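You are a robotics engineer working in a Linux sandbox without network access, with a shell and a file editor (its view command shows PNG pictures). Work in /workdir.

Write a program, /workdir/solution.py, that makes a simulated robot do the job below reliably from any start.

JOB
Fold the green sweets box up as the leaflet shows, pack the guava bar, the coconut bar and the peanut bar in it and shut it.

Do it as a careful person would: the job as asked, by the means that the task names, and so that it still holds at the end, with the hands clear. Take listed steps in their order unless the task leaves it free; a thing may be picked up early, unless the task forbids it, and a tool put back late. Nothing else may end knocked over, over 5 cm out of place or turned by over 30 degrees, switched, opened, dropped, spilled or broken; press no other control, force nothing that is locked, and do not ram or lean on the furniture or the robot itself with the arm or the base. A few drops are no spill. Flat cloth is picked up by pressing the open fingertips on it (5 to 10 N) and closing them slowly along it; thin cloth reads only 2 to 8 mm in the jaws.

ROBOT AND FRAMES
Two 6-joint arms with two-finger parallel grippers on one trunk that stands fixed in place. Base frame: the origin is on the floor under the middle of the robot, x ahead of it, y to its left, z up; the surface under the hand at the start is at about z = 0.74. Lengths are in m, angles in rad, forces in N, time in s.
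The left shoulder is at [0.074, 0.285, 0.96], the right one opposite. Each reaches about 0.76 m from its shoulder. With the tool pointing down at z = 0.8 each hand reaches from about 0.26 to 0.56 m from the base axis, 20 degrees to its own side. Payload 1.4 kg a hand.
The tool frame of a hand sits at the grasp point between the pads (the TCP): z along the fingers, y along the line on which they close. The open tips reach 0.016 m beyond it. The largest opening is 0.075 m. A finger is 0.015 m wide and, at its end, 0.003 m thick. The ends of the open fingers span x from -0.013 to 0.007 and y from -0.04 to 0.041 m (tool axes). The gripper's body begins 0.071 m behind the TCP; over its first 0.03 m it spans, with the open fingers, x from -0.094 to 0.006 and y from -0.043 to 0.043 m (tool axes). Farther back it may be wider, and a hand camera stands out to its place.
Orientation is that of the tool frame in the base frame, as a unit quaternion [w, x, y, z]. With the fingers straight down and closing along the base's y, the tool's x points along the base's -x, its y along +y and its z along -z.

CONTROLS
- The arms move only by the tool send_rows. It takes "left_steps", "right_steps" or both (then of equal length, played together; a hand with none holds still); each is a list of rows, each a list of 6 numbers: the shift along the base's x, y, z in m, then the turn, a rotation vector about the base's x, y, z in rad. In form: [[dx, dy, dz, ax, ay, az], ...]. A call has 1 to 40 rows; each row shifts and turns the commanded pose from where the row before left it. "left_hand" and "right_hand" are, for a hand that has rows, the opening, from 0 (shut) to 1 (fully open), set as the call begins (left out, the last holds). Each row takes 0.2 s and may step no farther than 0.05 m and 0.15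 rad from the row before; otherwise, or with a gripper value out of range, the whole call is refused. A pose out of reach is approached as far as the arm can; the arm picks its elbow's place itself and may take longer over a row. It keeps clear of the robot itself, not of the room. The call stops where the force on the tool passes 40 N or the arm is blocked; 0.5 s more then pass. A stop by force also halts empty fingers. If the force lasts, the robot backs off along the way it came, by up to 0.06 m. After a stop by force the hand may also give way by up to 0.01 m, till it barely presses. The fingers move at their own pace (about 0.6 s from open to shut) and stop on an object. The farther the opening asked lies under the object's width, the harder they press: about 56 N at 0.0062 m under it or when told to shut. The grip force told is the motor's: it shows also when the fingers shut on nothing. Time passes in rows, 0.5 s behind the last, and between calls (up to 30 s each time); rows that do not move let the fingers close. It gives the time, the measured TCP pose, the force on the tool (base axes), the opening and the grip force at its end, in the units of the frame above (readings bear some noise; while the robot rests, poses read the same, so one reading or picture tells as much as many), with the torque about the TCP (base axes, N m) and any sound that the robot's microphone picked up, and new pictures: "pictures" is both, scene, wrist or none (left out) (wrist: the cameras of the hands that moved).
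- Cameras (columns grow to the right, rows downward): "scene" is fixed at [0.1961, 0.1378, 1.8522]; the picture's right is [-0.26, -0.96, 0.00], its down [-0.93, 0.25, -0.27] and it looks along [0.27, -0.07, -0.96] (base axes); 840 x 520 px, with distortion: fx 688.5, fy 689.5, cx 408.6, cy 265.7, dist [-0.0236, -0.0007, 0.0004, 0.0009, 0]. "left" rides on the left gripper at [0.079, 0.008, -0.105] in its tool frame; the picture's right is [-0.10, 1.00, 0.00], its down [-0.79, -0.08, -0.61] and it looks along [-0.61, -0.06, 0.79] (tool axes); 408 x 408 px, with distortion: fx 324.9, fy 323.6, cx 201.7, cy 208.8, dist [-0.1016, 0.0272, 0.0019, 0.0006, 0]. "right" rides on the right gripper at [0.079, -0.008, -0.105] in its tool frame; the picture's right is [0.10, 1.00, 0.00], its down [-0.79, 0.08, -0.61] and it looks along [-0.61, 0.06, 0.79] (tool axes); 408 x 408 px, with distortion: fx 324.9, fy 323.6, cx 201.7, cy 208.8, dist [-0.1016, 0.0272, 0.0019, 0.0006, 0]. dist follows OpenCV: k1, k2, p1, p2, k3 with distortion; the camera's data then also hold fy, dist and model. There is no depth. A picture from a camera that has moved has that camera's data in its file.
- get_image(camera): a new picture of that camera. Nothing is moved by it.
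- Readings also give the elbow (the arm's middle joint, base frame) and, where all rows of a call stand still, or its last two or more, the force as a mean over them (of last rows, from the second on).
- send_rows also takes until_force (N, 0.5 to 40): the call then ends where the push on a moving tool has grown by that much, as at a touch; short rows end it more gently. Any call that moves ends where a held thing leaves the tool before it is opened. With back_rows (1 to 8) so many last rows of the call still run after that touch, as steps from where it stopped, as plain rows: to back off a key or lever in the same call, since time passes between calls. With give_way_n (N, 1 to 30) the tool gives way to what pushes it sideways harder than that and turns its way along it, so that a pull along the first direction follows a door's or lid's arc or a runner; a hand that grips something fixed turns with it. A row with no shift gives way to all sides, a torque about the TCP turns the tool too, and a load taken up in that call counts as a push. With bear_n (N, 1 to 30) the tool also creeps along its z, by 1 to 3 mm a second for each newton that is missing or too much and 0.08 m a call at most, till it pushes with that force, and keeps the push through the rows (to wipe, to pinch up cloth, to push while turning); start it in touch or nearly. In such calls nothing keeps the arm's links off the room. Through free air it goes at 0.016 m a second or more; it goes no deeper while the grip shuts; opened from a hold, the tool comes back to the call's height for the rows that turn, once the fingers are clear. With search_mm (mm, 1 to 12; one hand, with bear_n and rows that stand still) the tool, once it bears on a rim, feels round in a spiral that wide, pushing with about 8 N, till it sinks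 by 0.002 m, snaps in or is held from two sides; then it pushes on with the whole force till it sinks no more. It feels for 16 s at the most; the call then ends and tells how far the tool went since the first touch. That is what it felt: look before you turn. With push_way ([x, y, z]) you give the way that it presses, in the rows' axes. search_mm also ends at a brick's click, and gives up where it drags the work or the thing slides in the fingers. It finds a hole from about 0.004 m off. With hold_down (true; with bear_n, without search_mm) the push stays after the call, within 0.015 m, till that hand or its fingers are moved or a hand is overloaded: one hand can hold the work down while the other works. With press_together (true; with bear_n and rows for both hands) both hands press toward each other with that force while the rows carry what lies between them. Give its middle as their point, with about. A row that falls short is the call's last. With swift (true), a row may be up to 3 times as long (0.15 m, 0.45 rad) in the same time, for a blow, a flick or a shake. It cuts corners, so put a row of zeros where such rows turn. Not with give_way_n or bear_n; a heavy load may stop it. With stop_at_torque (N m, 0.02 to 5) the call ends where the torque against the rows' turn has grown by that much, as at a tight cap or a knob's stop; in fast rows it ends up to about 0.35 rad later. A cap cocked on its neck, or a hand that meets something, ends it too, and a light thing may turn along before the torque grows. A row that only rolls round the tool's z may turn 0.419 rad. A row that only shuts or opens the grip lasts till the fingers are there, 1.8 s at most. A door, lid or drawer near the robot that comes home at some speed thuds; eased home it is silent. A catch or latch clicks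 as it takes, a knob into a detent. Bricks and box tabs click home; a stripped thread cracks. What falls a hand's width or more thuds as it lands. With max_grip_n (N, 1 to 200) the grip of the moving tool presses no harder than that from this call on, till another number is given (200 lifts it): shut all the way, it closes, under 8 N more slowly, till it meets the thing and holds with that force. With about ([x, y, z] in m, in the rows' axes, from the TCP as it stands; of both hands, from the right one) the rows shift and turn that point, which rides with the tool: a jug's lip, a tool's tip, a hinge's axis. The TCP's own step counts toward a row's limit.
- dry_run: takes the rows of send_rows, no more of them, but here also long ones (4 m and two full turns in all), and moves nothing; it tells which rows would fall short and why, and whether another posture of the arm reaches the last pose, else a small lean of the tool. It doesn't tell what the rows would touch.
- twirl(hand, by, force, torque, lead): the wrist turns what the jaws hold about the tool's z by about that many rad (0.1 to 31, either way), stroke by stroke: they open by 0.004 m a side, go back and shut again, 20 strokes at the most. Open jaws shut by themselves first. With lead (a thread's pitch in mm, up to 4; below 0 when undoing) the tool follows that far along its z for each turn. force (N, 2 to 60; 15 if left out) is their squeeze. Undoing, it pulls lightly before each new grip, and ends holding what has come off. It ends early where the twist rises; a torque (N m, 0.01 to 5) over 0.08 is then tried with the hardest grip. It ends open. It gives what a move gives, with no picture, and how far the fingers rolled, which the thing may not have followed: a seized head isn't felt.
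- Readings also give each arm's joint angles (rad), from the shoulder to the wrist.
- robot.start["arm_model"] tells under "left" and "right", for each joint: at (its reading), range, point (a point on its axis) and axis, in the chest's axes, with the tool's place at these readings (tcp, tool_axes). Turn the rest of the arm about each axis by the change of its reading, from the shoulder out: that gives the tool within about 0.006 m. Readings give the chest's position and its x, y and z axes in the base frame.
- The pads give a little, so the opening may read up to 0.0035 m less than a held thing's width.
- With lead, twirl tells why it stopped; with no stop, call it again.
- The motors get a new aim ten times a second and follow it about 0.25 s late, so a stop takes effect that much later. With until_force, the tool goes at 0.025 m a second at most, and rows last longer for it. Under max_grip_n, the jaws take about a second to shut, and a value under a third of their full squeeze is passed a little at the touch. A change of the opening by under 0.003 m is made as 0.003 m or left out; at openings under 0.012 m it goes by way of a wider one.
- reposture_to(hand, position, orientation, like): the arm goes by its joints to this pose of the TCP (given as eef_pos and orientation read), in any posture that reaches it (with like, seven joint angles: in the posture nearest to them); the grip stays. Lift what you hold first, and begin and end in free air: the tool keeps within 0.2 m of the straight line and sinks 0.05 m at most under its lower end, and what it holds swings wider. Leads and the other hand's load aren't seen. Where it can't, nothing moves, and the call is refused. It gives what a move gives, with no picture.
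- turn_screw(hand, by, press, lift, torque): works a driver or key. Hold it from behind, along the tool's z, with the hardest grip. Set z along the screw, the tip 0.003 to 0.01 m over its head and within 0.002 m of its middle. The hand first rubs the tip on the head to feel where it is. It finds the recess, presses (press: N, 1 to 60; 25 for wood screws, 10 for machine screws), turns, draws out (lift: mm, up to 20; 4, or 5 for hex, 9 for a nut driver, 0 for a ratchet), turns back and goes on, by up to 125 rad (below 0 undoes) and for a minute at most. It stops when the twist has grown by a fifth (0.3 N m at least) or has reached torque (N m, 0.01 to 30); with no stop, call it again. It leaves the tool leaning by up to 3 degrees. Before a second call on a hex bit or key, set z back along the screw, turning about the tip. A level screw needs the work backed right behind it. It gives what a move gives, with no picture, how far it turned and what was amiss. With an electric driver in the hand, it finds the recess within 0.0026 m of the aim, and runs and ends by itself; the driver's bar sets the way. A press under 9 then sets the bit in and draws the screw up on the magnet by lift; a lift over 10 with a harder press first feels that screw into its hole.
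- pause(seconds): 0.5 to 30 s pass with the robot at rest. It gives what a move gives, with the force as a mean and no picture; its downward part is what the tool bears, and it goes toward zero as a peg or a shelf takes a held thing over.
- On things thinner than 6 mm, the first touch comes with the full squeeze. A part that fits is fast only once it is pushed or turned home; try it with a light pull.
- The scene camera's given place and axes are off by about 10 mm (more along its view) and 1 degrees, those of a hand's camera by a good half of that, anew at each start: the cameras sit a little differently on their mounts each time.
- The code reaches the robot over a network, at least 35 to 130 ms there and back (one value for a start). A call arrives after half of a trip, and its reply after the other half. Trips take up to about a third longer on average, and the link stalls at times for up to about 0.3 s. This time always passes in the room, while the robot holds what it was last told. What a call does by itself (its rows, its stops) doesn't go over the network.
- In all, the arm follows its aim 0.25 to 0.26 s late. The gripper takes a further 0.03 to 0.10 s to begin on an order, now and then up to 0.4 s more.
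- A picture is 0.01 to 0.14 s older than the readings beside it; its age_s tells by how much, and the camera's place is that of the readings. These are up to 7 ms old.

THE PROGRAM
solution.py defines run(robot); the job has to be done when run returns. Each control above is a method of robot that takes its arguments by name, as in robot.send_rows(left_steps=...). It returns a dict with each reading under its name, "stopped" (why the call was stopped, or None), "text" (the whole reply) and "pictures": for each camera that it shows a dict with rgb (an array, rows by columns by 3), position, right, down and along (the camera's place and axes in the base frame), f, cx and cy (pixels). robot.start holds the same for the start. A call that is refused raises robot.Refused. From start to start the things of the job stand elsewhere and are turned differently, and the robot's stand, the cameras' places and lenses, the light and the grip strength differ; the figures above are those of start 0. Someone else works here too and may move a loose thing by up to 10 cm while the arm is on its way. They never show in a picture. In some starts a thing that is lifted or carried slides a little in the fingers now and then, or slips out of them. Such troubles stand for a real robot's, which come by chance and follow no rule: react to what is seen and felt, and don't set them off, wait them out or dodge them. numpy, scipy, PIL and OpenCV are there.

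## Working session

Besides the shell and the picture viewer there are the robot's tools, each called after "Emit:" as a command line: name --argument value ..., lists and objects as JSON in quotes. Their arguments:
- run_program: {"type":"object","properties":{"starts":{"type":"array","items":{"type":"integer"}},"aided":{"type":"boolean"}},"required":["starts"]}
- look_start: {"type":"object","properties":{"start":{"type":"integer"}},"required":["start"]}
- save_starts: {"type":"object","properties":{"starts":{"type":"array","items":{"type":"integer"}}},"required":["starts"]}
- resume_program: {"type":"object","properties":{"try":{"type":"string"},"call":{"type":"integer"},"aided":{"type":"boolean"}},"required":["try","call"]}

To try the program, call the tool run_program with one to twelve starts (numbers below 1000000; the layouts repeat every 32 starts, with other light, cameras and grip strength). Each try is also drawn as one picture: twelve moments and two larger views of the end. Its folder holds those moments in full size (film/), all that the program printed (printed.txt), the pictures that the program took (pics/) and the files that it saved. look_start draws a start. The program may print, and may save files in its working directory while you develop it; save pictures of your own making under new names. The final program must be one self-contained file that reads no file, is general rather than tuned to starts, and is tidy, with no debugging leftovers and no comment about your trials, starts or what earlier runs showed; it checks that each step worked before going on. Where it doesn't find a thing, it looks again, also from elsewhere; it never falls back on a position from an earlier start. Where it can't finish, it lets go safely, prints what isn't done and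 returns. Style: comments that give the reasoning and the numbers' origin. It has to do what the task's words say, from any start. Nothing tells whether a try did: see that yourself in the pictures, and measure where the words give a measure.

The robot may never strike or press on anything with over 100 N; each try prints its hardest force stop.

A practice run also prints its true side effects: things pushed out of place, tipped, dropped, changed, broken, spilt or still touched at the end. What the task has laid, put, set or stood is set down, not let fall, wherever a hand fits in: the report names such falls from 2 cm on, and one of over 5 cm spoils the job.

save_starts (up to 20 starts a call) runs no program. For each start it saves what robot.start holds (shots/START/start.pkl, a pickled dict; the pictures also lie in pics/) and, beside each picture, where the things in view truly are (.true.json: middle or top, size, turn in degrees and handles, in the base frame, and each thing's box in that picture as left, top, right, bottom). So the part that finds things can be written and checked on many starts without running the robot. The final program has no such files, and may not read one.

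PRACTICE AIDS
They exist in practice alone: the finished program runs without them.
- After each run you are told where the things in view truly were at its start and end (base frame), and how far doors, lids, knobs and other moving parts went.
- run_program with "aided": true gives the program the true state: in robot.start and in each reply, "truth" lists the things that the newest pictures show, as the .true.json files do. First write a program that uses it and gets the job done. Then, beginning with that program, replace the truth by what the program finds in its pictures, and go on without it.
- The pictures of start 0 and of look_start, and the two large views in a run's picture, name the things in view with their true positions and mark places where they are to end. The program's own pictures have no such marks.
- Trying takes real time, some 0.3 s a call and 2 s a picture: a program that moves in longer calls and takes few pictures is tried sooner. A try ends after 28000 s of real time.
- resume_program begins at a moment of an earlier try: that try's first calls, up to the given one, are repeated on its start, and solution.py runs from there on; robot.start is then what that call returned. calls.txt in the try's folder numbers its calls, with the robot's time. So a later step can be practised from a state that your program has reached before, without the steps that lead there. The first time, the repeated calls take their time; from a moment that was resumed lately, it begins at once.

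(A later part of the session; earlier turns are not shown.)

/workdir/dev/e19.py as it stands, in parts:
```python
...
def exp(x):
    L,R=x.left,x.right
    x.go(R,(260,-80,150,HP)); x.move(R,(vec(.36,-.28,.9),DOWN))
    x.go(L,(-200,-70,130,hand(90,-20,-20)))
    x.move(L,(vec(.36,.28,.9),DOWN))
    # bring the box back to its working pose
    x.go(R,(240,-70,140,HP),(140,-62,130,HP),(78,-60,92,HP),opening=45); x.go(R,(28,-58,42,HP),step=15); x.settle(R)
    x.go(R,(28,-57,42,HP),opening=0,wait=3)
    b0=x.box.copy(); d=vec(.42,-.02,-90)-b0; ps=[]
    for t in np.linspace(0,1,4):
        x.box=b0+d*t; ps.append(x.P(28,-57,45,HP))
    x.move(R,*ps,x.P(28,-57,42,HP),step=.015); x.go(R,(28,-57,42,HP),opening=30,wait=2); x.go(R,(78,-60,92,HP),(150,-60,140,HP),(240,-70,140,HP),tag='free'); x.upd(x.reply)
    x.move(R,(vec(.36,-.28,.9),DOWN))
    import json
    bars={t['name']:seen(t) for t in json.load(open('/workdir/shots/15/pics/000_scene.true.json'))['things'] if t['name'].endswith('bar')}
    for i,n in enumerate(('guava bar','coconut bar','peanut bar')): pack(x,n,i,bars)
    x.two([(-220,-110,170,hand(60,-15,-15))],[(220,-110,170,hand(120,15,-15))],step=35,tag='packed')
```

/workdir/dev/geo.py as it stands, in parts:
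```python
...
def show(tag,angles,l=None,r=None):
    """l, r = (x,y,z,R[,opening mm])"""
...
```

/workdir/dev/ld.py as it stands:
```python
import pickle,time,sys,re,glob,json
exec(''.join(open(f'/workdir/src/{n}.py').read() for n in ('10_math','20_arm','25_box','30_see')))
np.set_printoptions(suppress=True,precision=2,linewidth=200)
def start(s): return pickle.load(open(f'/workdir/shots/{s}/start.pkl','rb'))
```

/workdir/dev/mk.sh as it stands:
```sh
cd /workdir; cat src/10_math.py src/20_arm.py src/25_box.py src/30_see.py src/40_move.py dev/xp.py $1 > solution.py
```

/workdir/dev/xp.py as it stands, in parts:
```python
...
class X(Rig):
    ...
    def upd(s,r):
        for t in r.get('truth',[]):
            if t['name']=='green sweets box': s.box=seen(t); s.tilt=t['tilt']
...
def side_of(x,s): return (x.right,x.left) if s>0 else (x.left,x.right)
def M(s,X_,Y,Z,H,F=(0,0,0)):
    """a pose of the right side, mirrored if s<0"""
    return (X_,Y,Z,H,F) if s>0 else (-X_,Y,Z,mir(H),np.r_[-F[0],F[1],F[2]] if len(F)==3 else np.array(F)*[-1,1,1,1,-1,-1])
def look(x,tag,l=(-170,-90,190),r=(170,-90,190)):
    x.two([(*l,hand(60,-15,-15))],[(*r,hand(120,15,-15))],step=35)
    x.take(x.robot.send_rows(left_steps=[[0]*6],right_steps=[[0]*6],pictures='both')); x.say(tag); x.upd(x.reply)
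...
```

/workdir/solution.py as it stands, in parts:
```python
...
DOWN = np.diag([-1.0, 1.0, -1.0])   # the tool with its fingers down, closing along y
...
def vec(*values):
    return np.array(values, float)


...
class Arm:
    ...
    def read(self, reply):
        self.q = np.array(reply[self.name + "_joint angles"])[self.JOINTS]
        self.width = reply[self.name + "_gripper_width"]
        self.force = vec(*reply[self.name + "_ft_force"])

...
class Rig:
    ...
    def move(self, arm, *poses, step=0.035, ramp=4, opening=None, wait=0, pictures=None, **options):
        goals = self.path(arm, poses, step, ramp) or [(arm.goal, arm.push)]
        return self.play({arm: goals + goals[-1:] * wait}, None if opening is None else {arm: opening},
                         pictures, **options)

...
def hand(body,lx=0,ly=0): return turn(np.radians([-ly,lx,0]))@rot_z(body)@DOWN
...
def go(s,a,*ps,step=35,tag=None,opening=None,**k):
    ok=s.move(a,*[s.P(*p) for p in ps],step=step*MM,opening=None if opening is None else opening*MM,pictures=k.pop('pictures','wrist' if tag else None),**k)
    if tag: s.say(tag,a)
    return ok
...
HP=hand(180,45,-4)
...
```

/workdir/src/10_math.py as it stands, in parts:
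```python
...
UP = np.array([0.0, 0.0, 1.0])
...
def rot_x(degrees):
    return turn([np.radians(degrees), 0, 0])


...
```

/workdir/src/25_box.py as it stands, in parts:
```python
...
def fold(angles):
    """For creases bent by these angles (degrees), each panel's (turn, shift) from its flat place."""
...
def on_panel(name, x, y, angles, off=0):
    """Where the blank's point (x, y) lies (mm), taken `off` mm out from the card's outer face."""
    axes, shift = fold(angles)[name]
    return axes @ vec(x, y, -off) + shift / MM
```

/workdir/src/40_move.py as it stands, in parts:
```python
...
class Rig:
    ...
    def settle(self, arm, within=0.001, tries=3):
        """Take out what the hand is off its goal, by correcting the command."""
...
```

```bash
cd /workdir; cat src/30_see.py; echo -----; cat dev/geo.py; echo ----; cat dev/hand.py; echo ----; cat dev/g5.py
```

```text
# ---------------------------------------------------------------- cameras

def camera_axes(picture):
    axes = np.array([picture["right"], picture["down"], picture["along"]]).T
    return Rotation.from_matrix(axes).as_matrix()


def project(points, picture, camera):
    """Pixels of points seen from camera = (place, axes); far outside for points that are out of view."""
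    local = (points - camera[0]) @ camera[1]
    depth = np.maximum(local[..., 2], 1e-3)
    x, y = local[..., 0] / depth, local[..., 1] / depth
    k1, k2, p1, p2, k3 = picture["dist"]
    r = np.minimum(x * x + y * y, 2.0)
    gain = 1 + r * (k1 + r * (k2 + r * k3))
    u = picture["f"] * (x * gain + 2 * p1 * x * y + p2 * (r + 2 * x * x)) + picture["cx"]
    v = picture["fy"] * (y * gain + p1 * (r + 2 * y * y) + 2 * p2 * x * y) + picture["cy"]
    return np.stack([u, v], -1)


def sample(image, pixels):
    pixels = np.clip(pixels, -1e4, 1e4).astype(np.float32)
    return cv2.remap(image, pixels[..., 0], pixels[..., 1], cv2.INTER_LINEAR)


def is_green(rgb):
    red, green = rgb[..., 0], rgb[..., 1]
    return (green > 1.2 * red + 3) & (green > 40)


def is_table(rgb):
    red, green = rgb[..., 0], rgb[..., 1]
    return (red > 0.85 * green) & (red > 85)


# The flat blank's outline for x >= 0 (mm; origin in the middle of the floor panel, y toward the lid),
# measured in hand-camera pictures.
HALF = MM * np.array([
    (0, -108.6), (5.4, -109.9), (9.6, -114), (11, -119.4), (81.3, -119.4), (81.3, -117.3), (107.5, -115.6),
    (132.5, -101.6), (132.5, -63), (131, -59), (131, -57.9), (149, -57.9), (149, -53.8), (214.6, -50.7),
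    (214.6, 50.7), (149, 53.8), (149, 57.9), (131, 57.9), (131, 59), (132.5, 63), (132.5, 101.6),
    (107.5, 115.6), (81.3, 117.3), (81.3, 120), (73.5, 120), (73.9, 121.9), (88.9, 127), (102, 136.6),
    (116.4, 153.8), (126, 169.2), (126, 203.9), (72.5, 222.9), (72.5, 231), (67.3, 231), (67.3, 268.5),
    (64.4, 275.4), (60.2, 280.8), (54.5, 284.3), (48, 286.3), (0, 286.3)])
OUTLINE = np.vstack([HALF, HALF[-2:0:-1] * [-1, 1]])
CARD = 0.003                        # the card's thickness


def outline_points():
    """Points every 3 mm along the outline, clear of its corners, with their outward normals."""
    points, normals = [], []
    for a, b in zip(OUTLINE, np.roll(OUTLINE, -1, 0)):
        length = np.linalg.norm(b - a)
        along = (b - a) / length
        for s in np.arange(0.003, length - 0.002, 0.003):
            points.append([*(a + along * s), 0])
            normals.append([along[1], -along[0], 0])
    return np.array(points), np.array(normals)


RIM, RIM_NORMALS = outline_points()


def find_edges(picture, pixels, normals, reach):
    """Along each normal, within `reach` pixels, the steepest step from green card to bare table."""
    steps = np.arange(-reach - 4, reach + 4.1, 0.5)
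    profile = sample(picture["rgb"].astype(np.float32), pixels[:, None] + normals[:, None] * steps[:, None])
    gap = 6
    crossing = is_green(profile)[:, :-2 * gap] & is_table(profile)[:, 2 * gap:]
    slope = ndimage.gaussian_filter1d(profile[..., 0], 1.5, axis=1, order=1)[:, gap:-gap]
    score = np.where(crossing, slope, -1)
    best, rows = score.argmax(1), np.arange(len(pixels))
    found = (score[rows, best] > 3) & (best > 0) & (best < score.shape[1] - 1)
    best = np.clip(best, 1, score.shape[1] - 2)
    before, peak, after = slope[rows, best - 1], slope[rows, best], slope[rows, best + 1]
    fine = np.clip(0.5 * (before - after) / (before - 2 * peak + after - 1e-6), -1, 1)
    return found, pixels + normals * (steps[gap:-gap][best] + 0.5 * fine)[:, None]


def fit_flat(picture, camera, reaches=(40, 25, 15, 8, 4, 3)):
    """The camera's pose in the flat blank's frame, from a guess, and how well it is known.

    Returns (camera, square root of the information on its shift and turn), or None.
    """
    for reach in reaches:
        # Of a cut edge that faces the camera the foot borders on the table, of the others the top.
        facing = ((camera[0] - RIM) * RIM_NORMALS).sum(1) > 0
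        points = RIM + np.where(facing, 0, CARD)[:, None] * UP
        pixels = project(points, picture, camera)
        along = project(points + cross(UP, RIM_NORMALS) * MM, picture, camera) - pixels
        normals = along[:, ::-1] * [1, -1] / (np.linalg.norm(along, axis=1)[:, None] + 1e-9)
        outward = project(points + RIM_NORMALS * MM, picture, camera) - pixels
        normals *= np.sign((normals * outward).sum(1))[:, None]
        found, edges = find_edges(picture, pixels, normals, reach)
        if found.sum() < 50:
            return None

        def moved(x, start=camera):
            return start[0] + x[:3], turn(x[3:]) @ start[1]

        def misses(x):
            off = ((project(points[found], picture, moved(x)) - edges[found]) * normals[found]).sum(1)
            return np.r_[off, x[:3] * 8 * reach, x[3:] * 2.5 * reach]

        fit = least_squares(misses, np.zeros(6), loss="soft_l1", f_scale=max(0.5, reach / 8))
        camera = moved(fit.x)
    if np.median(np.abs(fit.fun)) > 0.5:
        return None
    return camera, np.linalg.inv(fit.jac.T @ fit.jac) * 0.5 ** 2


def find_fingertips(pictures):
    """Pixels of the two open fingers' ends. They are dark in every picture; the ground behind changes."""
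    stack = np.array([p["rgb"].max(2) for p in pictures], np.float32)
    image = cv2.GaussianBlur(np.percentile(stack, 75, axis=0), (0, 0), 0.6)
    tips, zoom = [], 4
    for column in (63, 245):        # windows round where the nominal bracket puts the tips
        window = cv2.resize(image[135:245, column:column + 90], None, fx=zoom, fy=zoom)
        dark, light = np.percentile(window[-60:], 15), np.median(window[:100])
        for _ in range(2):
            labels = cv2.connectedComponents((window < (dark + light) / 2).astype(np.uint8))[1]
            rows, columns = np.nonzero(labels == np.bincount(labels[-1])[1:].argmax() + 1)
            top = rows.min()
            middle = columns[rows <= top + 3 * zoom].mean()
            light = np.median(window[max(0, top - 5 * zoom):top - 2 * zoom, int(middle) - 8:int(middle) + 8])
        tips.append((column + (middle + 0.5) / zoom - 0.5, 135 + top / zoom - 0.5))
    return np.array(tips)


# The corners of the open fingertips that the camera sees, from the gripper's given sizes (tool frame).
SEEN_TIPS = np.array([(0.006, -0.0392, 0.016), (0.006, 0.0392, 0.016)])


def calibrate(arms, views, tips, blank):
    """Fit both arms' errors and the blank's place (x, y, turn in degrees) to views of the flat blank.

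    views: (arm, readings, picture, camera in the blank's frame, its covariance); tips: pixels by hand.
    """
    sag = {arm.name: arm.sag.copy() for arm in arms}
    # What the model leaves unexplained: about 1 mm at the fingertips and 0.2 degrees.
    whiten = []
    for arm, q, _, camera, covariance in views:
        lever = camera[1] @ arm.bracket[1].T @ (arm.bracket[0] - TIP)
        spread = np.diag([0.0008] * 3 + [0.003] * 3)
        spread[:3, 3:] = cross(np.eye(3), lever).T * 0.003
        whiten.append(np.linalg.inv(np.linalg.cholesky(covariance + spread @ spread.T)))

    def misses(x):
        out = []
        for arm, part in zip(arms, x[3:].reshape(-1, 18)):
            arm.mount, arm.offset, arm.sag = part[:6], part[6:12], sag[arm.name] + part[12:]
            # The sheet's figures: brackets within 6 mm and 0.6 degrees, hands within a few degrees.
            out += [part[:3] / 0.005, part[3:6] / 0.008, part[6:12] / vec(.02, .04, .04, .06, .025, .025),
                    part[12:] / vec(1e-4, .002, .002, .006, .006, 1e-4)]
            picture = next(v[2] for v in views if v[0] is arm)
            camera = (arm.bracket[0] + part[:3], turn(part[3:6]) @ arm.bracket[1])
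            out.append((project(SEEN_TIPS, picture, camera) - tips[arm.name]).ravel() / 0.7)
        origin, axes = vec(x[0], x[1], TABLE), turn([0, 0, x[2]])
        for (arm, q, _, camera, _), weights in zip(views, whiten):
            place, looks = arm.camera(q)
            out.append(weights @ np.r_[axes.T @ (place - origin) - camera[0],
                                       turn_of(axes.T @ looks @ camera[1].T)])
        return np.concatenate(out)

    guess = np.r_[blank[0], blank[1], np.radians(blank[2]), np.zeros(18 * len(arms))]
    fit = least_squares(misses, guess, loss="soft_l1", f_scale=2.0, x_scale=0.01)
    left_over = misses(fit.x)[-6 * len(views):]
    return vec(fit.x[0], fit.x[1], np.degrees(fit.x[2])), np.sqrt(np.mean(left_over ** 2))


-----
exec(open('/workdir/dev/ld.py').read())
S=start(17); A={h:Arm(h,S) for h in HANDS}; L,R=A['left'],A['right']
def grid(a,b,n): return [np.array(a)+(np.array(b)-np.array(a))*t for t in np.linspace(0,1,n)]
def balls(a,q):
    p,Rm,P,X=a.real(q); s=a.side; out=[]
    def add(name,pts,r,tool=True):
        for c in pts: out.append((name,*(p+Rm@(np.array(c)*MM) if tool else c),r*MM))
    add('tip',grid((2,0,12),(0,0,-10),3),6)
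    add('fin',grid((-3,0,-25),(-20,0,-20),2),10); add('fin',grid((-8,0,-45),(-40,0,-45),3),14);add('fin',grid((-12,0,-62),(-60,0,-62),3),17)
    for y in (-28,0,28): add('body',grid((-9,y,-86),(-79,y,-86),4),16)
    add('motor',grid((-44,0,-115),(-44,0,-190),4),32)
    add('cam',[(82,8*s,-110)],22); add('boom',grid((0,0,-110),(65,8*s,-110),6),6)
    add('j5',grid(P[4],P[4]-X[4]*.03*np.sign(-X[4]@(P[4]-P[5])),2),38,False)
    add('j4',grid(P[3]-X[3]*.01,P[3]+X[3]*.01,2),38,False)
    add('fore',grid(P[3],P[2],7)[1:],38,False)
    return [o[0] for o in out],np.array([o[1:] for o in out])
def dist(ql,qr):
    n1,b1=balls(L,ql); n2,b2=balls(R,qr)
    d=np.linalg.norm(b1[:,None,:3]-b2[None,:,:3],axis=2)-b1[:,None,3]-b2[None,:,3]
    i,j=np.unravel_index(d.argmin(),d.shape); return round(d[i,j]*1000),(n1[i],n2[j])
def tool(yaw=0,pitch=0,roll=0): return rot_z(yaw)@rot_x(roll)@rot_y(-pitch)@DOWN
BOX=[.395,-.019,-77]
def P(x,y,z,Rm): B=rot_z(BOX[2]); return vec(BOX[0],BOX[1],TABLE)+B@vec(x,y,z)*MM,B@Rm
def ik(a,pose):
    j1=np.arctan2(pose[0][1]-.3*a.side,pose[0][0]-.06)
    best=None
    for roll in (0,1.5,-1.5):
        q=a.solve(pose,vec(j1,.5,1.4,1.0,1.57,roll))
        if q is not None and (best is None or a.margin(q)>a.margin(best)): best=q
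    return best
def check(pl,pr):
    ql,qr=ik(L,pl),ik(R,pr)
    if ql is None or qr is None: return ql,qr
    low=[round(float((b[3:,2]-b[3:,3]).min()-TABLE)*1000) for b in (balls(L,ql)[1],balls(R,qr)[1])]
    return round(L.margin(ql),2),round(R.margin(qr),2),dist(ql,qr),low
exec(open('/workdir/dev/hand.py').read())
BOX=[.38,0,-90]
def show(tag,angles,l=None,r=None):
    """l, r = (x,y,z,R[,opening mm])"""
    qs={};s=tag+':'
    for a,p in ((L,l),(R,r)):
        if p is None: continue
        q=ik(a,P(*p[:4])); qs[a]=q
        if q is None: s+=f' {a.name[0].upper()} NOIK'
        else:
            m=np.minimum(q-a.limits[:,0],a.limits[:,1]-q); s+=f' {a.name[0].upper()} m{m.min():.2f}j{m.argmin()+1}'
        s+=' '+' '.join(f'{k}{v}' for k,v in sorted(clear(p[:3],p[3],angles,p[4] if len(p)>4 else 0,a.side).items()) if not (k.startswith('tip') and v>3))
    if len(qs)==2 and all(q is not None for q in qs.values()): s+=' | %d %s'%dist(qs[L],qs[R])
    print(s)
----
# offline clearance checker: hand point cloud against panels
def _cloud(open_mm,side):
    pts=[];nm=[]
    def add(n,p): pts.extend(p); nm.extend([n]*len(p))
    zs=np.r_[np.arange(16,-20,-3.),np.arange(-20,-72,-5.)]
    xs=np.interp(-zs,[-16,0,22,42,50,72],[-4,-19,-43,-75,-94,-94])
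    for z,x0 in zip(zs,xs):
        t=3+.22*(16-z)
        for s in (-1,1):
            n='tip' if z>-5 else 'fin'
            y0=s*open_mm/2
            X=np.linspace(x0,7,max(2,int((7-x0)/5)+1))
            tt=np.minimum(t,3+(X-x0)*.6+ (t if z<-48 else 0))
            add(n,[(x,y0+s*u,z) for x,u in zip(X,tt)]); 
            if open_mm>3: add(n,[(x,y0,z) for x in X])
            add(n,[(7,y0+s*u,z) for u in np.linspace(0,t,max(2,int(t/4)+1))]); add(n,[(x0,y0,z)])
    def box(n,lo,hi,d=7):
        g=[np.linspace(a,b,max(2,int((b-a)/d)+1)) for a,b in zip(lo,hi)]
        G=np.stack(np.meshgrid(*g),-1).reshape(-1,3); on=((G==lo)|(G==hi)).any(1); add(n,G[on].tolist())
    box('body',(-94,-43,-88),(7,43,-71))
    for z in np.arange(-95,-200,-8): add('motor',[(-44+31*np.cos(a),31*np.sin(a),z) for a in np.arange(0,6.28,.25)])
    box('cam',(70,8*side-15,-132),(100,8*side+15,-100)); add('boom',[(x,8*side*max(x,0)/79+dy,-123) for x in range(-10,72,4) for dy in (-4,4)])
    return np.array(nm),np.array(pts)*MM
_C={}
def cloud(open_mm,side):
    k=(round(open_mm),side)
    if k not in _C: _C[k]=_cloud(*k)
    return _C[k]
def pdist(P,poly):
    a=poly[:,:2]; b=np.roll(a,-1,0); d=b-a; w=P[:,None,:2]-a
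    t=np.clip((w*d).sum(2)/(d*d).sum(1),0,1); e=np.linalg.norm(w-t[...,None]*d,axis=2).min(1)
    cr=((a[:,1]>P[:,None,1])!=(b[:,1]>P[:,None,1]))&(P[:,None,0]<a[:,0]+d[:,0]*(P[:,None,1]-a[:,1])/(d[:,1]+1e-12))
    e=np.where(cr.sum(1)%2==1,0,e)
    return np.hypot(e,np.abs(P[:,2]-CARD/2))-CARD/2
def nm(k): return k if isinstance(k,str) else ('R' if k[1]>0 else 'L')+k[0].replace(' ','')
def clear(tip,Rm,angles,open_mm=0,side=1,lim=10):
    """tip (mm) and tool axes in the box frame -> close (part,panel) pairs in mm"""
    names,pts=cloud(open_mm,side); W=np.array(tip)*MM+(pts-TIP)@Rm.T; out={}
    for k,(ax,sh) in fold(angles).items():
        loc=(W-sh)@ax; poly=PANELS[k][3]
        near=((loc>poly.min(0)-lim*MM-CARD)&(loc<poly.max(0)+lim*MM+CARD)).all(1)
        if not near.any(): continue
        d=pdist(loc[near],poly)/MM
        for n in set(names[near]):
            m=d[names[near]==n].min()
            if m<lim: out[n+'/'+nm(k)]=round(float(m))
    for n in ('fin','body','motor','cam'):
        m=W[names==n,2].min()/MM
        if m<lim: out[n+'/table']=round(float(m))
    return out
def hand(body,lx=0,ly=0):
    """body side toward yaw `body` (box frame); the hand leans by lx toward +x and ly toward +y (degrees)"""
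    return turn(np.radians([-ly,lx,0]))@rot_z(body)@DOWN
def mir(Rm): return np.diag([-1.,1,1])@Rm@np.diag([1.,-1,1])
----
exec(open('/workdir/dev/geo.py').read())
src=open('/workdir/dev/xp.py').read(); exec(src[src.index('def M(s'):src.index('def look(')]); exec(src[src.index('def side_keys'):src.index('def side(x')])
BOX=[.42,-.02,-90]
U={'front':88,'back':90,'lid':-2,'tuck':19,**{(e,s):90 for e in ('front ear','back ear') for s in (1,-1)}}
for w,st,ps in side_keys(-1):
    for p in ps: show(f'{w} {np.round(p[:3])}',U|{('outer',-1):0},l=(*p[:4],w),r=(28,-57,42,hand(180,45,-4),3))
U|={(k,s):90 for k in ('outer','top','inner') for s in (1,-1)}
show('seat',U,l=M(-1,69,-15,66,hand(90,48,-27))[:4],r=(28,-57,42,hand(180,45,-4),3))
```

```bash
cd /workdir; for f in e8 e9 e10 e15 e18; do echo "--- $f"; cat dev/$f.py; done; ls runs | tail -15; cat dev/mont.py dev/ts.py
```

```text
--- e8
def exp(x):
    L,R=x.left,x.right
    W=(.39,.02,-183)
    drag(x,W); drag(x,W)
    x.go(R,(0,254,80,hand(180)),opening=75)
    pry(x,L,(35,-119.4),(0,-1),180,top=38,pitch=-12,tag='front'); x.upd(x.reply)
    pry(x,R,(0,286.3),(0,1),180,top=38,tag='tuck')
    x.go(L,(30,-135,50,hand(180,0,-45)),opening=0)
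    x.go(R,(0,35,60,hand(180,0,35)),opening=0,tag='ready'); x.upd(x.reply)
    x.hold(R,0,35,hand(180,0,35),F=20)
    H=lambda l:hand(180,0,l)
    x.go(L,(30,-132,8,H(-45)),step=15); x.go(L,(30,-130,1.5,H(-45)),(30,-100,1.5,H(-45)),step=6,tag='under')
    def sw(t,r=45,lean=-45):
        n=fold({'front':t})['front'][0]@UP
        return (*on_panel('front',30,-56.6-r,{'front':t},2),H(lean),n*(3 if t<170 else 10))
    x.go(L,*[sw(t) for t in (20,35,50,70,90)],step=10,tag='f90')
    x.go(L,*[sw(t,42) for t in (110,130,150,165)],sw(175,35,-52),step=10,tag='f175')
    x.lift_off(R,40); x.say('off',R)
--- e9
RESUME=('025_start15',38)
def exp(x):
    L,R=x.left,x.right
    H=lambda l:hand(180,0,l)
    x.go(R,(0,200,70,H(40)),(0,305,40,H(52)),tag='R'); x.upd(x.reply)
    x.go(R,(0,296,8,H(52)),step=15); x.go(R,(0,290,3,H(52)),(0,273,3,H(52)),step=4,tag='under')
    def tk(t,lid,tuck,lean=52):
        A={'back':t,'lid':lid,'tuck':tuck}; n=fold(A)['back'][0]@UP
        off=np.interp(t+lid+tuck,[19,60],[11,2])
        return (*on_panel('tuck',0,272,A,off),H(lean),n*1)
    def sw(t,r,lean,x_=0,f=None,lid=0):
        A={'back':t,'lid':lid}; n=fold(A)['back'][0]@UP
        return (*on_panel('lid' if r>63 else 'back',x_,56.6+r,A,2),H(lean),n*(f or 220/r))
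    x.go(R,tk(3,3,20),tk(10,8,22),tk(20,12,22),step=10,tag='b20')
    x.go(R,tk(30,14,22),tk(45,15,22),step=20,tag='b45')
    x.go(R,tk(60,15,22),tk(75,15,22),step=20,tag='b75')
    x.go(R,sw(80,160,52,lid=13),sw(85,100,52,lid=10),sw(90,50,50),step=15,tag='b90')
    x.go(R,sw(105,50,45),sw(120,50,40),sw(133,50,30,f=6),step=10,tag='b133')
    x.go(L,(30,-35,35,H(-52)),(30,-65,52,H(-55)),(30,-130,55,H(-55)),(30,-200,70,H(-45)),step=15,tag='Lout')
    x.go(R,sw(145,50,20,f=9),step=10,tag='b145')
    x.go(R,sw(155,50,15,f=13),step=10,tag='b155')
    x.go(R,sw(163,50,15,f=16),step=10,tag='b163')
    x.take(x.robot.pause(seconds=5))
    x.go(R,sw(150,55,25,f=1),sw(130,55,35,f=.1),sw(100,55,45,f=.1),sw(70,75,55,f=.1),step=15,tag='rel')
    x.go(L,(0,-160,200,hand(180,0,-20)),tag='look')
    x.take(x.robot.send_rows(left_steps=[[0]*6],pictures='both')); x.say('end')
--- e10
RESUME=('027_start15',46)
def exp(x):
    L,R=x.left,x.right
    H=lambda l:hand(180,0,l)
    def sw(t,r,lean,f=0):
        A={'back':t}; return (*on_panel('back',0,56.6+r,A,2),H(lean),fold(A)['back'][0]@UP*f)
    x.go(L,(30,-22,8,H(-47),L.push[:3]@rot_z(x.box[2])),step=8)
    x.go(R,sw(140,52,25,10),sw(150,52,20,15),step=8,wait=25,tag='press')
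    x.go(R,sw(140,52,25,5),sw(125,52,35,1),sw(100,52,45),sw(70,52,58),step=12,tag='rel')
    x.go(R,(0,180,90,H(50)),(0,260,150,H(20)))
    def fw(t,r=42,f=0):
        A={'front':t}; return (*on_panel('front',30,-56.6-r,A,2),H(-47),fold(A)['front'][0]@UP*f)
    x.go(L,fw(145,f=4),fw(120),fw(95),fw(70),(30,-110,80,H(-40)),step=12,tag='Lrel'); x.upd(x.reply)
    x.go(L,(30,-57,110,hand(180)),opening=35); x.go(L,(30,-57,40,hand(180)),step=15); x.settle(L)
    x.go(L,(30,-57,40,hand(180)),opening=0,wait=3,tag='pinch'); x.upd(x.reply)
    b0=x.box.copy(); d=vec(.39,-.035,-112)-b0; d[2]=wrap(d[2]); ps=[]
    for t in np.linspace(0,1,8):
        x.box=b0+d*t; ps.append(x.P(30,-57,44,hand(180)))
    x.move(R,(vec(.33,-.40,.95),DOWN))
    x.move(L,*ps,x.P(30,-57,40,hand(180)),step=.015); x.go(L,(30,-57,40,hand(180)),opening=35,wait=2)
    x.go(L,(30,-57,110,hand(180)),tag='carried'); x.upd(x.reply); print(x.box*[1000,1000,1])
    x.move(L,(vec(.33,.25,.95),DOWN))
    HR=hand(180,45,0)
    x.go(R,(150,-57,130,HR),(90,-57,92,HR),opening=35); x.go(R,(40,-57,42,HR),step=15); x.settle(R)
    x.go(R,(40,-57,42,HR),opening=0,wait=3,tag='pinchR')
    b0=x.box.copy(); d=vec(.39,-.035,-90)-b0; ps=[]
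    for t in np.linspace(0,1,4):
        x.box=b0+d*t; ps.append(x.P(40,-57,45,HR))
    x.move(R,*ps,x.P(40,-57,42,HR),step=.015); x.go(R,(40,-57,42,HR),opening=35,wait=2)
    x.go(R,(90,-57,92,HR),(150,-57,130,HR))
    look(x,'C'); print(x.box*[1000,1000,1])

    U={'front':88,'back':88}
    x.hold(L,-125,-8,hand(30,-30,-12),F=18)
    ear(x,1,'front ear',U); ear(x,1,'back ear',U)
    x.lift_off(L,60); look(x,'ears')
--- e15
RESUME=('033_start15',94)
def exp(x):
    L,R=x.left,x.right
    x.box=vec(.42,-.02,-90)
    x.go(L,M(-1,40,-59.5,42,HP),step=8); x.go(L,M(-1,40,-59.5,42,HP),opening=40,wait=2); x.go(L,M(-1,90,-59,92,HP),M(-1,150,-59,130,HP),tag='off'); x.upd(x.reply)
    x.hold(R,*M(-1,-125,-8,3,hand(30,-30,-15))[:2],mir(hand(30,-30,-15)),F=18)
    U={'front':86,'back':72}
    ear(x,-1,'front ear',U); ear(x,-1,'back ear',U)
    H=hand(30,0,-28)
    x.go(L,(-100,-100,110,H),(-45,-95,50,H)); x.go(L,(-45,-52,42,H),step=8,tag='nudge'); x.go(L,(-45,-90,50,H),(-100,-100,110,H),tag='nudged'); x.upd(x.reply)
    x.go(L,ear_pose(-1,72,up=70),opening=45); x.go(L,ear_pose(-1,72),step=12); x.settle(L)
    x.go(L,ear_pose(-1,72),opening=0,max_grip_n=20,wait=5,tag='pinch')
    x.go(L,ear_pose(-1,90),ear_pose(-1,90,F=12),step=5,tag='pressed')
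    x.go(L,ear_pose(-1,90,F=12),opening=0,max_grip_n=200,wait=2)
    x.lift_off(R,50)
    def holder(up,F):
        p=ear_pose(-1,90,F=F); return (p[0],p[1],p[2]+26*up,rot_x(-10*up)@p[3],p[4])
    side_raise(x,1,holder); roll(x,1)
--- e18
RESUME=('038_start15',154)
def exp(x):
    L,R=x.left,x.right
    side(x,-1,lambda up,F:(28,-57,42+20*up,HP,(0,0,-F)))
    x.go(R,(28,-57,42,HP),ramp=7); x.go(R,(28,-57,42,HP),opening=30,wait=2); x.go(R,(78,-60,92,HP),(150,-60,140,HP),tag='free'); x.upd(x.reply)
    x.go(L,(-170,-40,150,hand(0,-15,0)))
    import json
    bars={t['name']:seen(t) for t in json.load(open('/workdir/shots/15/pics/000_scene.true.json'))['things'] if t['name'].endswith('bar')}
    for i,n in enumerate(('guava bar','coconut bar','peanut bar')): pack(x,n,i,bars)
    look(x,'packed')
026_start15
027_start15
028_start15
029_start15
030_start15
031_start15
032_start15
033_start15
034_start15
035_start15
036_start15
037_start15
038_start15
039_start15
040_start15
import sys,cv2,numpy as np,os
def mont(files,out,cols=4,w=408):
    ims=[]
    for f in files:
        im=cv2.imread(f); s=w/im.shape[1]; im=cv2.resize(im,None,fx=s,fy=s,interpolation=cv2.INTER_AREA if s<1 else cv2.INTER_CUBIC)
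        cv2.putText(im,os.path.basename(f)[:-4],(4,14),0,.45,(0,0,255),1); ims.append(im)
    rows=[]
    for i in range(0,len(ims),cols):
        r=ims[i:i+cols]; h=max(a.shape[0] for a in r)
        r=[cv2.copyMakeBorder(a,0,h-a.shape[0],0,w-a.shape[1],0) for a in r]+[np.zeros((h,w,3),np.uint8)]*(cols-len(r))
        rows.append(np.hstack(r))
    cv2.imwrite(out,np.vstack(rows))
if __name__=='__main__': mont(sys.argv[3:],'/workdir/v/m.png',int(sys.argv[1]),int(sys.argv[2]))
import pickle,sys
SHORT={'front wall':'F','back wall':'B','lid':'L','tuck flap':'T','right outer wall':'RO','right wall top':'RT','right inner wall':'RI','left outer wall':'LO','left wall top':'LT','left inner wall':'LI','right front ear':'RFE','left front ear':'LFE','right back ear':'RBE','left back ear':'LBE','right lid wing':'RW','left lid wing':'LW'}
log=pickle.load(open(f'/workdir/runs/{sys.argv[1]}/log.pkl','rb')); keys=sys.argv[3:]
for i,r in enumerate(log):
    A={SHORT[t['name'][17:]]:t['now'] for t in r.get('truth',[]) if 'now' in t}
    if A and i+1>=int(sys.argv[2]): print(i+1,round(r['t']),*[f'{k}{A[k]:.1f}' for k in keys if k in A],end=' | ')
```

View /workdir/start0/pics/000_scene.png

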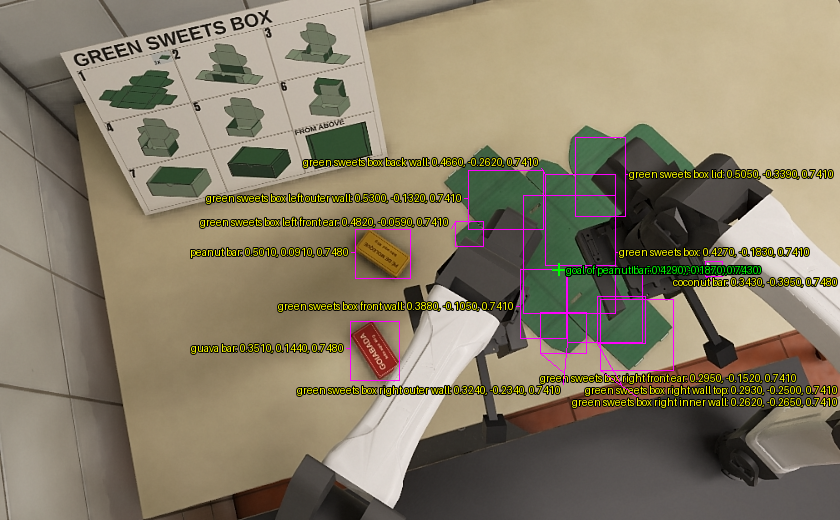

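```bash
cd /workdir; python - <<'E'
s=open('dev/e19.py').read()
s=s.replace("    x.go(R,(260,-80,150,HP)); x.move(R,(vec(.36,-.28,.9),DOWN))\n","")
s=s.replace("x.go(R,(240,-70,140,HP),(140,-62,130,HP),(78,-60,92,HP),opening=45)","x.go(R,(140,-62,130,HP),(78,-60,92,HP),opening=45)")
s=s.replace("(150,-60,140,HP),(240,-70,140,HP),tag='free')","(150,-60,140,HP),(220,-70,140,hand(150,20,-4)),tag='free')")
open('dev/e19.py','w').write(s)
E
sh dev/mk.sh dev/e19.py; tail -12 solution.py
```

```text
    # bring the box back to its working pose
    x.go(R,(140,-62,130,HP),(78,-60,92,HP),opening=45); x.go(R,(28,-58,42,HP),step=15); x.settle(R)
    x.go(R,(28,-57,42,HP),opening=0,wait=3)
    b0=x.box.copy(); d=vec(.42,-.02,-90)-b0; ps=[]
    for t in np.linspace(0,1,4):
        x.box=b0+d*t; ps.append(x.P(28,-57,45,HP))
    x.move(R,*ps,x.P(28,-57,42,HP),step=.015); x.go(R,(28,-57,42,HP),opening=30,wait=2); x.go(R,(78,-60,92,HP),(150,-60,140,HP),(220,-70,140,hand(150,20,-4)),tag='free'); x.upd(x.reply)
    x.move(R,(vec(.36,-.28,.9),DOWN))
    import json
    bars={t['name']:seen(t) for t in json.load(open('/workdir/shots/15/pics/000_scene.true.json'))['things'] if t['name'].endswith('bar')}
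    for i,n in enumerate(('guava bar','coconut bar','peanut bar')): pack(x,n,i,bars)
    x.two([(-220,-110,170,hand(60,-15,-15))],[(220,-110,170,hand(120,15,-15))],step=35,tag='packed')
```

Emit:
resume_program --try "039_start15" --call 175 --aided true

```text
start 15: the program ran to its end; ended at 502 s after 59 calls; force stops 0; side effects: none; picture: runs/041_start15/film.png
truly, at the start (base frame, m): green sweets box middle [0.458, -0.019, 0.741], turned -160.0 degrees; guava bar middle [0.429, 0.255, 0.748], turned -56.0 degrees; green sweets box inside top [0.459, -0.022, 0.743], turned -160.0 degrees; coconut bar middle [0.465, -0.351, 0.748], turned -177.0 degrees; peanut bar middle [0.536, 0.236, 0.748], turned -78.0 degrees; green sweets box right inner wall middle [0.285, -0.083, 0.741], turned to -0.0 degrees (shut 90.0, open 0.0); green sweets box right wall top middle [0.317, -0.071, 0.741], turned to -0.0 degrees (shut 90.0, open 0.0); green sweets box right outer wall middle [0.35, -0.059, 0.741], turned to -0.0 degrees (shut 90.0, open 0.0); green sweets box right back ear middle [0.39, -0.136, 0.741], turned to 0.0 degrees (shut 90.0, open 0.0); green sweets box right lid wing middle [0.429, -0.216, 0.741], turned to 0.0 degrees (shut 90.0, open 0.0); green sweets box right front ear middle [0.329, 0.026, 0.741], turned to -0.0 degrees (shut 90.0, open 0.0); green sweets box back wall middle [0.489, -0.101, 0.741], turned to -0.0 degrees (shut 90.0, open 0.0); green sweets box lid middle [0.519, -0.182, 0.741], turned to -0.0 degrees (shut 90.0, open 0.0); green sweets box front wall middle [0.427, 0.064, 0.741], turned to 0.0 degrees (shut 90.0, open 0.0); green sweets box tuck flap middle [0.547, -0.26, 0.741], turned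 to -0.0 degrees (shut 90.0, open 0.0); green sweets box left back ear middle [0.586, -0.063, 0.741], turned to 0.0 degrees (shut 90.0, open 0.0)
truly, at the end (base frame, m): green sweets box middle [0.411, -0.032, 0.741], turned -89.0 degrees; guava bar middle [0.412, -0.023, 0.751], turned -87.0 degrees; coconut bar middle [0.413, -0.042, 0.768], turned -93.0 degrees; peanut bar middle [0.414, -0.023, 0.785], turned -93.0 degrees; green sweets box left wall top middle [0.41, 0.048, 0.805], turned to 81.7 degrees (shut 90.0, open 0.0); green sweets box left lid wing middle [0.472, 0.064, 0.86], turned to 0.1 degrees (shut 90.0, open 0.0); green sweets box right wall top middle [0.413, -0.112, 0.804], turned to 92.9 degrees (shut 90.0, open 0.0); green sweets box right lid wing middle [0.475, -0.126, 0.86], turned to 0.4 degrees (shut 90.0, open 0.0); green sweets box left outer wall middle [0.41, 0.051, 0.773], turned to 89.6 degrees (shut 90.0, open 0.0); green sweets box right outer wall middle [0.413, -0.116, 0.773], turned to 89.6 degrees (shut 90.0, open 0.0); green sweets box left inner wall middle [0.41, 0.044, 0.775], turned to 97.6 degrees (shut 90.0, open 0.0); green sweets box right inner wall middle [0.413, -0.109, 0.773], turned to 86.4 degrees (shut 90.0, open 0.0); green sweets box front wall middle [0.354, -0.033, 0.773], turned to 89.4 degrees (shut 90.0, open 0.0); green sweets box tuck flap middle [0.461, -0.031, 0.935], turned to 45.2 degrees (shut 90.0, open 0.0); green sweets box lid middle [0.474, -0.031, 0.859], turned to -4.1 degrees (shut 90.0, open 0.0); green sweets box back wall middle [0.468, -0.031, 0.773], turned to 89.0 degrees (shut 90.0, open 0.0)
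truly, parts that move: green sweets box right inner wall turns from 90 (shut) to 0 (open) degrees: -0 at the start, -0 to 86.4 on the way, 86.4 at the end; green sweets box right wall top turns from 90 (shut) to 0 (open) degrees: -0 at the start, -0 to 93.1 on the way, 92.9 at the end; green sweets box right outer wall turns from 90 (shut) to 0 (open) degrees: -0 at the start, -0 to 89.6 on the way, 89.6 at the end; green sweets box right back ear turns from 90 (shut) to 0 (open) degrees: 0 at the start, 0 to 89.5 on the way, 89.5 at the end; green sweets box right lid wing turns from 90 (shut) to 0 (open) degrees: 0 at the start, 0 to 0.4 on the way, 0.4 at the end; green sweets box right front ear turns from 90 (shut) to 0 (open) degrees: -0 at the start, -0 to -0 on the way, -0 at the end; green sweets box back wall turns from 90 (shut) to 0 (open) degrees: -0 at the start, -0 to 89.4 on the way, 89 at the end; green sweets box lid turns from 90 (shut) to 0 (open) degrees: -0 at the start, -15.4 to 1.1 on the way, -4.1 at the end
186 free 221,-72,139 g 220,-70,140 F -0,-4,-1 F89 L-2 LFE90 LO90 LT82 RI86 RO90 RT93 T18 BOX 6 -1 -0 y-2 t0
guava bar 0.0418 9.5
200 set -8,2,12 g -10,2,6 F 0,0,5 B86 F89 L-14 LBE90 LI98 LO90 LT82 RI86 RO90 RT93 BOX -1 1 5 y0 t5
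0.0418
coconut bar 0.0419 6.7
216 set 11,2,28 g 10,2,23 F 1,-0,3 B89 F89 L-7 LI98 LO90 LT82 RI86 RO90 RT93 BOX 2 -3 4 y4 t3
0.0419
peanut bar 0.0418 10.4
230 set -8,3,45 g -10,2,40 F 0,1,1 B89 F89 L-6 LBE90 LI98 LO90 LT82 RBE90 RI86 RO90 RT93 BOX 2 1 1 y4 t1
0.0418
234 packed -220,-109,175 g -220,-110,170 F 0,2,1 F89 L-4 LI98 LO90 LT82 RI86 RO90 RT93 T45 BOX 2 1 -0 y4 t0
    R [ 221. -113.  170.] g [ 220. -110.  170.]
```

View /workdir/runs/041_start15/film.png

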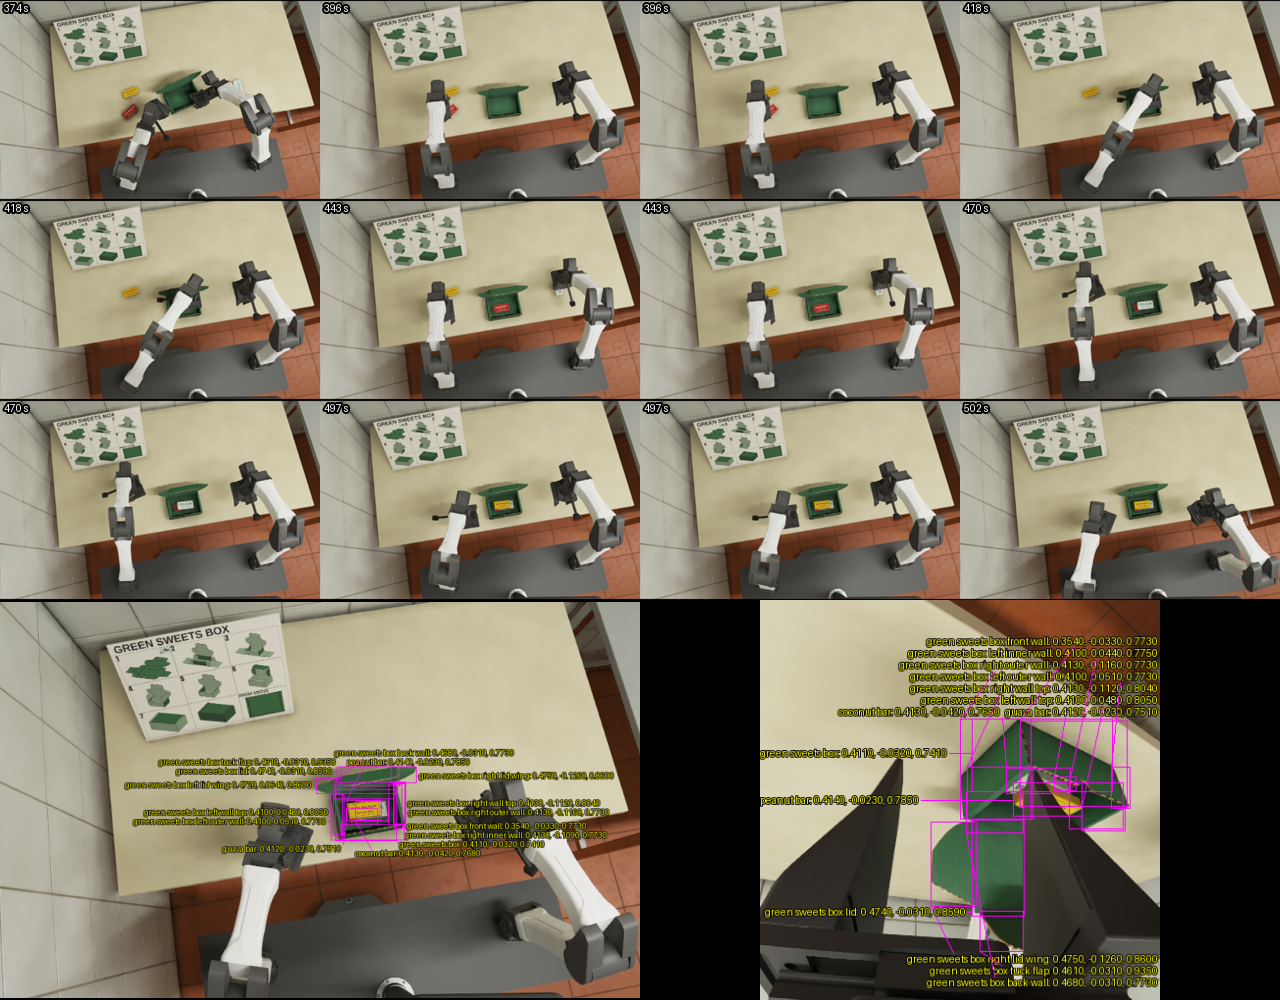

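```bash
cd /workdir; cat >> dev/xp.py <<'E'
def wing_keys(s,lid=-3,h=55):
    H=rot_x(lid)@hand(0,45,0); ey=rot_x(lid)@vec(0,1,0)
    def at(w,W,r=40,off=3,f=0):
        A={'back':90,'lid':lid,('wing',1):w}
        p=on_panel(('wing',1),72.1+r,119.4+h,A,off)+ey*W/2
        return M(s,*p,H,fold(A)['wing',1][0]@UP*f)
    def sq(W,dx=40):
        A={'back':90,'lid':lid}; return M(s,*(on_panel('lid',72.1-dx,119.4+h,A,2)-ey*W/2),H)
    return at,sq
def vee(lid,T,W,beta,r=36,lx=22,off=1):
    """front fingertip on the tuck"""
    A={'back':90,'lid':lid,'tuck':T}; H=rot_x(beta)@hand(180,lx,0); ey=rot_x(beta)@vec(0,1,0)
    return (*(on_panel('tuck',0,229.1+r,A,off)+ey*W/2),H)
def lidtip(lid,W,beta,d=36,lx=22,off=1,f=0):
    A={'back':90,'lid':lid}; H=rot_x(beta)@hand(180,lx,0); ey=rot_x(beta)@vec(0,1,0)
    return (*(on_panel('lid',0,229.1-d,A,off)-ey*W/2),H,fold(A)['lid'][0]@UP*f)
E
cat > dev/g6.py <<'E'
exec(open('/workdir/dev/geo.py').read())
src=open('/workdir/dev/xp.py').read(); exec(src[src.index('def M(s'):src.index('def look(')]); exec(src[src.index('def wing_keys'):])
np.set_printoptions(suppress=True,precision=0)
BOX=[.42,-.02,-90]
U={'front':90,'back':90,'lid':-3,'tuck':45,**{(e,s):90 for e in ('front ear','back ear','outer','top','inner') for s in (1,-1)}}
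HP=hand(180,45,-4)
for s in (1,-1):
    at,sq=wing_keys(s)
    for w,p,W in [(0,at(0,56,70,15),56),(0,at(0,56,40,15),56)]+[(w,at(w,56),56) for w in (0,30,60,90,110,130)]+[(170,sq(13),13)]:
        o=M(-s,10,-57,42,HP)[:4]+(3,); q=(*p[:4],W)
        show(f'{w} {np.round(p[:3])}',U|{('wing',s):w},l=o if s>0 else q,r=q if s>0 else o)
U|={('wing',1):95,('wing',-1):95}
for l,T,W,b in ((0,50,60,10),(10,70,60,10),(22,95,55,5),(30,113,42,5),(50,113,42,18),(66,113,42,33)):
    p=vee(l,T,W,b); show(f'{l} {T} {np.round(p[:3])}',U|{'lid':l,'tuck':T},r=(*p[:4],W))
for l,T,W,b in ((68,104,60,20),(78,98,60,8),(90,90,60,0)):
    p=lidtip(l,W,b); show(f'{l} {T} {np.round(p[:3])}',U|{'lid':l,'tuck':T},r=(*p[:4],W))
E
python dev/g6.py
```

```text
0 [142. 104. 117.]: L m0.93j3 fin/front-1 tip/front-1 R m0.43j4  | 205 ('body', 'tip')
0 [112. 104. 117.]: L m0.93j3 fin/front-1 tip/front-1 R m0.46j6 fin/Rwing6 | 184 ('body', 'tip')
0 [112.  92. 118.]: L m0.93j3 fin/front-1 tip/front-1 R m0.46j6 fin/Rwing-1 tip/Rwing-1 | 176 ('body', 'tip')
30 [109.  71. 119.]: L m0.93j3 fin/front-1 tip/front-1 R m0.45j6 fin/Rwing1 tip/Rwing-1 | 160 ('body', 'tip')
60 [ 96.  55. 119.]: L m0.93j3 fin/front-1 tip/front-1 R m0.41j6 fin/Rwing8 tip/Rwing-1 | 140 ('body', 'tip')
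90 [ 77.  47. 120.]: L m0.93j3 fin/front-1 tip/front-1 R m0.34j6 tip/Rwing-1 | 121 ('body', 'tip')
110 [ 63.  48. 120.]: L m0.93j3 fin/front-1 tip/front-1 R m0.29j6 tip/Rwing-1 | 112 ('body', 'tip')
130 [ 50.  54. 120.]: L m0.93j3 fin/front-1 tip/front-1 R m0.25j6 tip/Rwing-1 | 108 ('body', 'tip')
170 [ 32.  56. 119.]: L m0.93j3 fin/front-1 tip/front-1 R m0.20j6 fin/Rwing2 fin/lid2 fin/tuck7 tip/Rwing0 tip/lid2 | 100 ('body', 'tip')
0 [-142.  104.  117.]: L m0.44j6  R m0.84j3 fin/front-1 tip/front-1 | 205 ('tip', 'body')
0 [-112.  104.  117.]: L m0.35j6 fin/Lwing6 R m0.84j3 fin/front-1 tip/front-1 | 184 ('tip', 'body')
0 [-112.   92.  118.]: L m0.34j6 fin/Lwing-1 tip/Lwing-1 R m0.84j3 fin/front-1 tip/front-1 | 176 ('tip', 'body')
30 [-109.   71.  119.]: L m0.32j6 fin/Lwing1 tip/Lwing-1 R m0.84j3 fin/front-1 tip/front-1 | 160 ('tip', 'body')
60 [-96.  55. 119.]: L m0.28j6 fin/Lwing8 tip/Lwing-1 R m0.84j3 fin/front-1 tip/front-1 | 140 ('tip', 'body')
90 [-77.  47. 120.]: L m0.21j6 tip/Lwing-1 R m0.84j3 fin/front-1 tip/front-1 | 121 ('tip', 'body')
110 [-63.  48. 120.]: L m0.16j6 tip/Lwing-1 R m0.84j3 fin/front-1 tip/front-1 | 112 ('tip', 'body')
130 [-50.  54. 120.]: L m0.13j6 tip/Lwing-1 R m0.84j3 fin/front-1 tip/front-1 | 108 ('tip', 'body')
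170 [-32.  56. 119.]: L m0.08j6 fin/Lwing2 fin/lid2 fin/tuck7 tip/Lwing0 tip/lid2 R m0.84j3 fin/front-1 tip/front-1 | 100 ('tip', 'body')
0 50 [  0.  60. 204.]: R m0.44j4 fin/tuck6 tip/tuck-1
10 70 [  0.  32. 186.]: R m0.60j4 tip/tuck-1
22 95 [  0.  10. 154.]: R m0.64j4 tip/tuck-1
30 113 [  0.  -1. 134.]: R m0.74j4 fin/lid10 tip/lid1 tip/tuck-1
50 113 [  0. -20. 108.]: R m1.16j3 fin/lid9 tip/lid-1 tip/tuck-1
66 113 [  0. -29.  84.]: R m0.85j3 fin/lid9 tip/lid-1 tip/tuck0
68 104 [  0. -39.  84.]: R m1.02j3 tip/lid-1
78 98 [  0. -45.  78.]: R m1.09j4 tip/lid-1
90 90 [  0. -47.  67.]: R m0.95j4 tip/lid-1
```

```bash
cd /workdir; cat >> dev/xp.py <<'E'
def wing(x,s,W=56,end=13):
    a=side_of(x,s)[0]; at,sq=wing_keys(s)
    p=at(0,W,70,18); x.go(a,(s*190,0,170,p[3]),(s*185,p[1],135,p[3]),at(0,W,40,18),opening=W,step=25); x.settle(a)
    x.go(a,at(0,W),at(20,W,f=1.5),at(45,W,f=2),step=10,tag='w45')
    x.go(a,at(70,W,f=2.5),at(90,W,f=3),step=10,tag='w90')
    x.go(a,at(110,W,f=3),at(125,W,f=3),step=10,tag='w125')
    x.go(a,sq(30),opening=30,step=10,wait=1,tag='sq30')
    x.go(a,sq(end),opening=end,step=10,wait=4,tag='sq'); print(a.width,x.reply[a.name+'_grip_force'])
    x.go(a,sq(30),opening=30,step=10,wait=1)
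    x.go(a,at(125,W),opening=W,step=10,wait=1)
    x.go(a,at(105,W),at(85,W),at(60,W,40,8),step=10,tag='rel')
    x.go(a,(s*185,50,150,p[3]),(s*190,0,170,p[3]),tag='away')
def front_pinch(x,s,X_=10,F=12):
    a=side_of(x,s)[0]
    x.go(a,M(s,X_+120,-62,135,HP),M(s,X_+50,-60,92,HP),opening=45); x.go(a,M(s,X_,-58,42,HP),step=15); x.settle(a)
    x.go(a,M(s,X_,-57,42,HP),opening=0,wait=3); x.go(a,M(s,X_,-57,42,HP,(0,0,-F)),tag='pinch'); x.upd(x.reply)
def front_unpinch(x,s,X_=10):
    a=side_of(x,s)[0]
    x.go(a,M(s,X_,-57,42,HP),ramp=7); x.go(a,M(s,X_,-57,42,HP),opening=30,wait=2); x.go(a,M(s,X_+50,-60,92,HP),M(s,X_+120,-62,135,HP),M(s,200,-60,160,hand(120,25,-10)),tag='free'); x.upd(x.reply)
E
cat > dev/e20.py <<'E'
RESUME=('041_start15',234)
def exp(x):
    L,R=x.left,x.right
    front_pinch(x,-1); wing(x,1); front_unpinch(x,-1)
    x.go(R,(190,-50,160,hand(90,30,-10)))
    front_pinch(x,1); wing(x,-1); front_unpinch(x,1)
    x.go(L,(-220,-110,170,hand(60,-15,-15)),tag='done')
E
sh dev/mk.sh dev/e20.py
```

```text
(no output)
```

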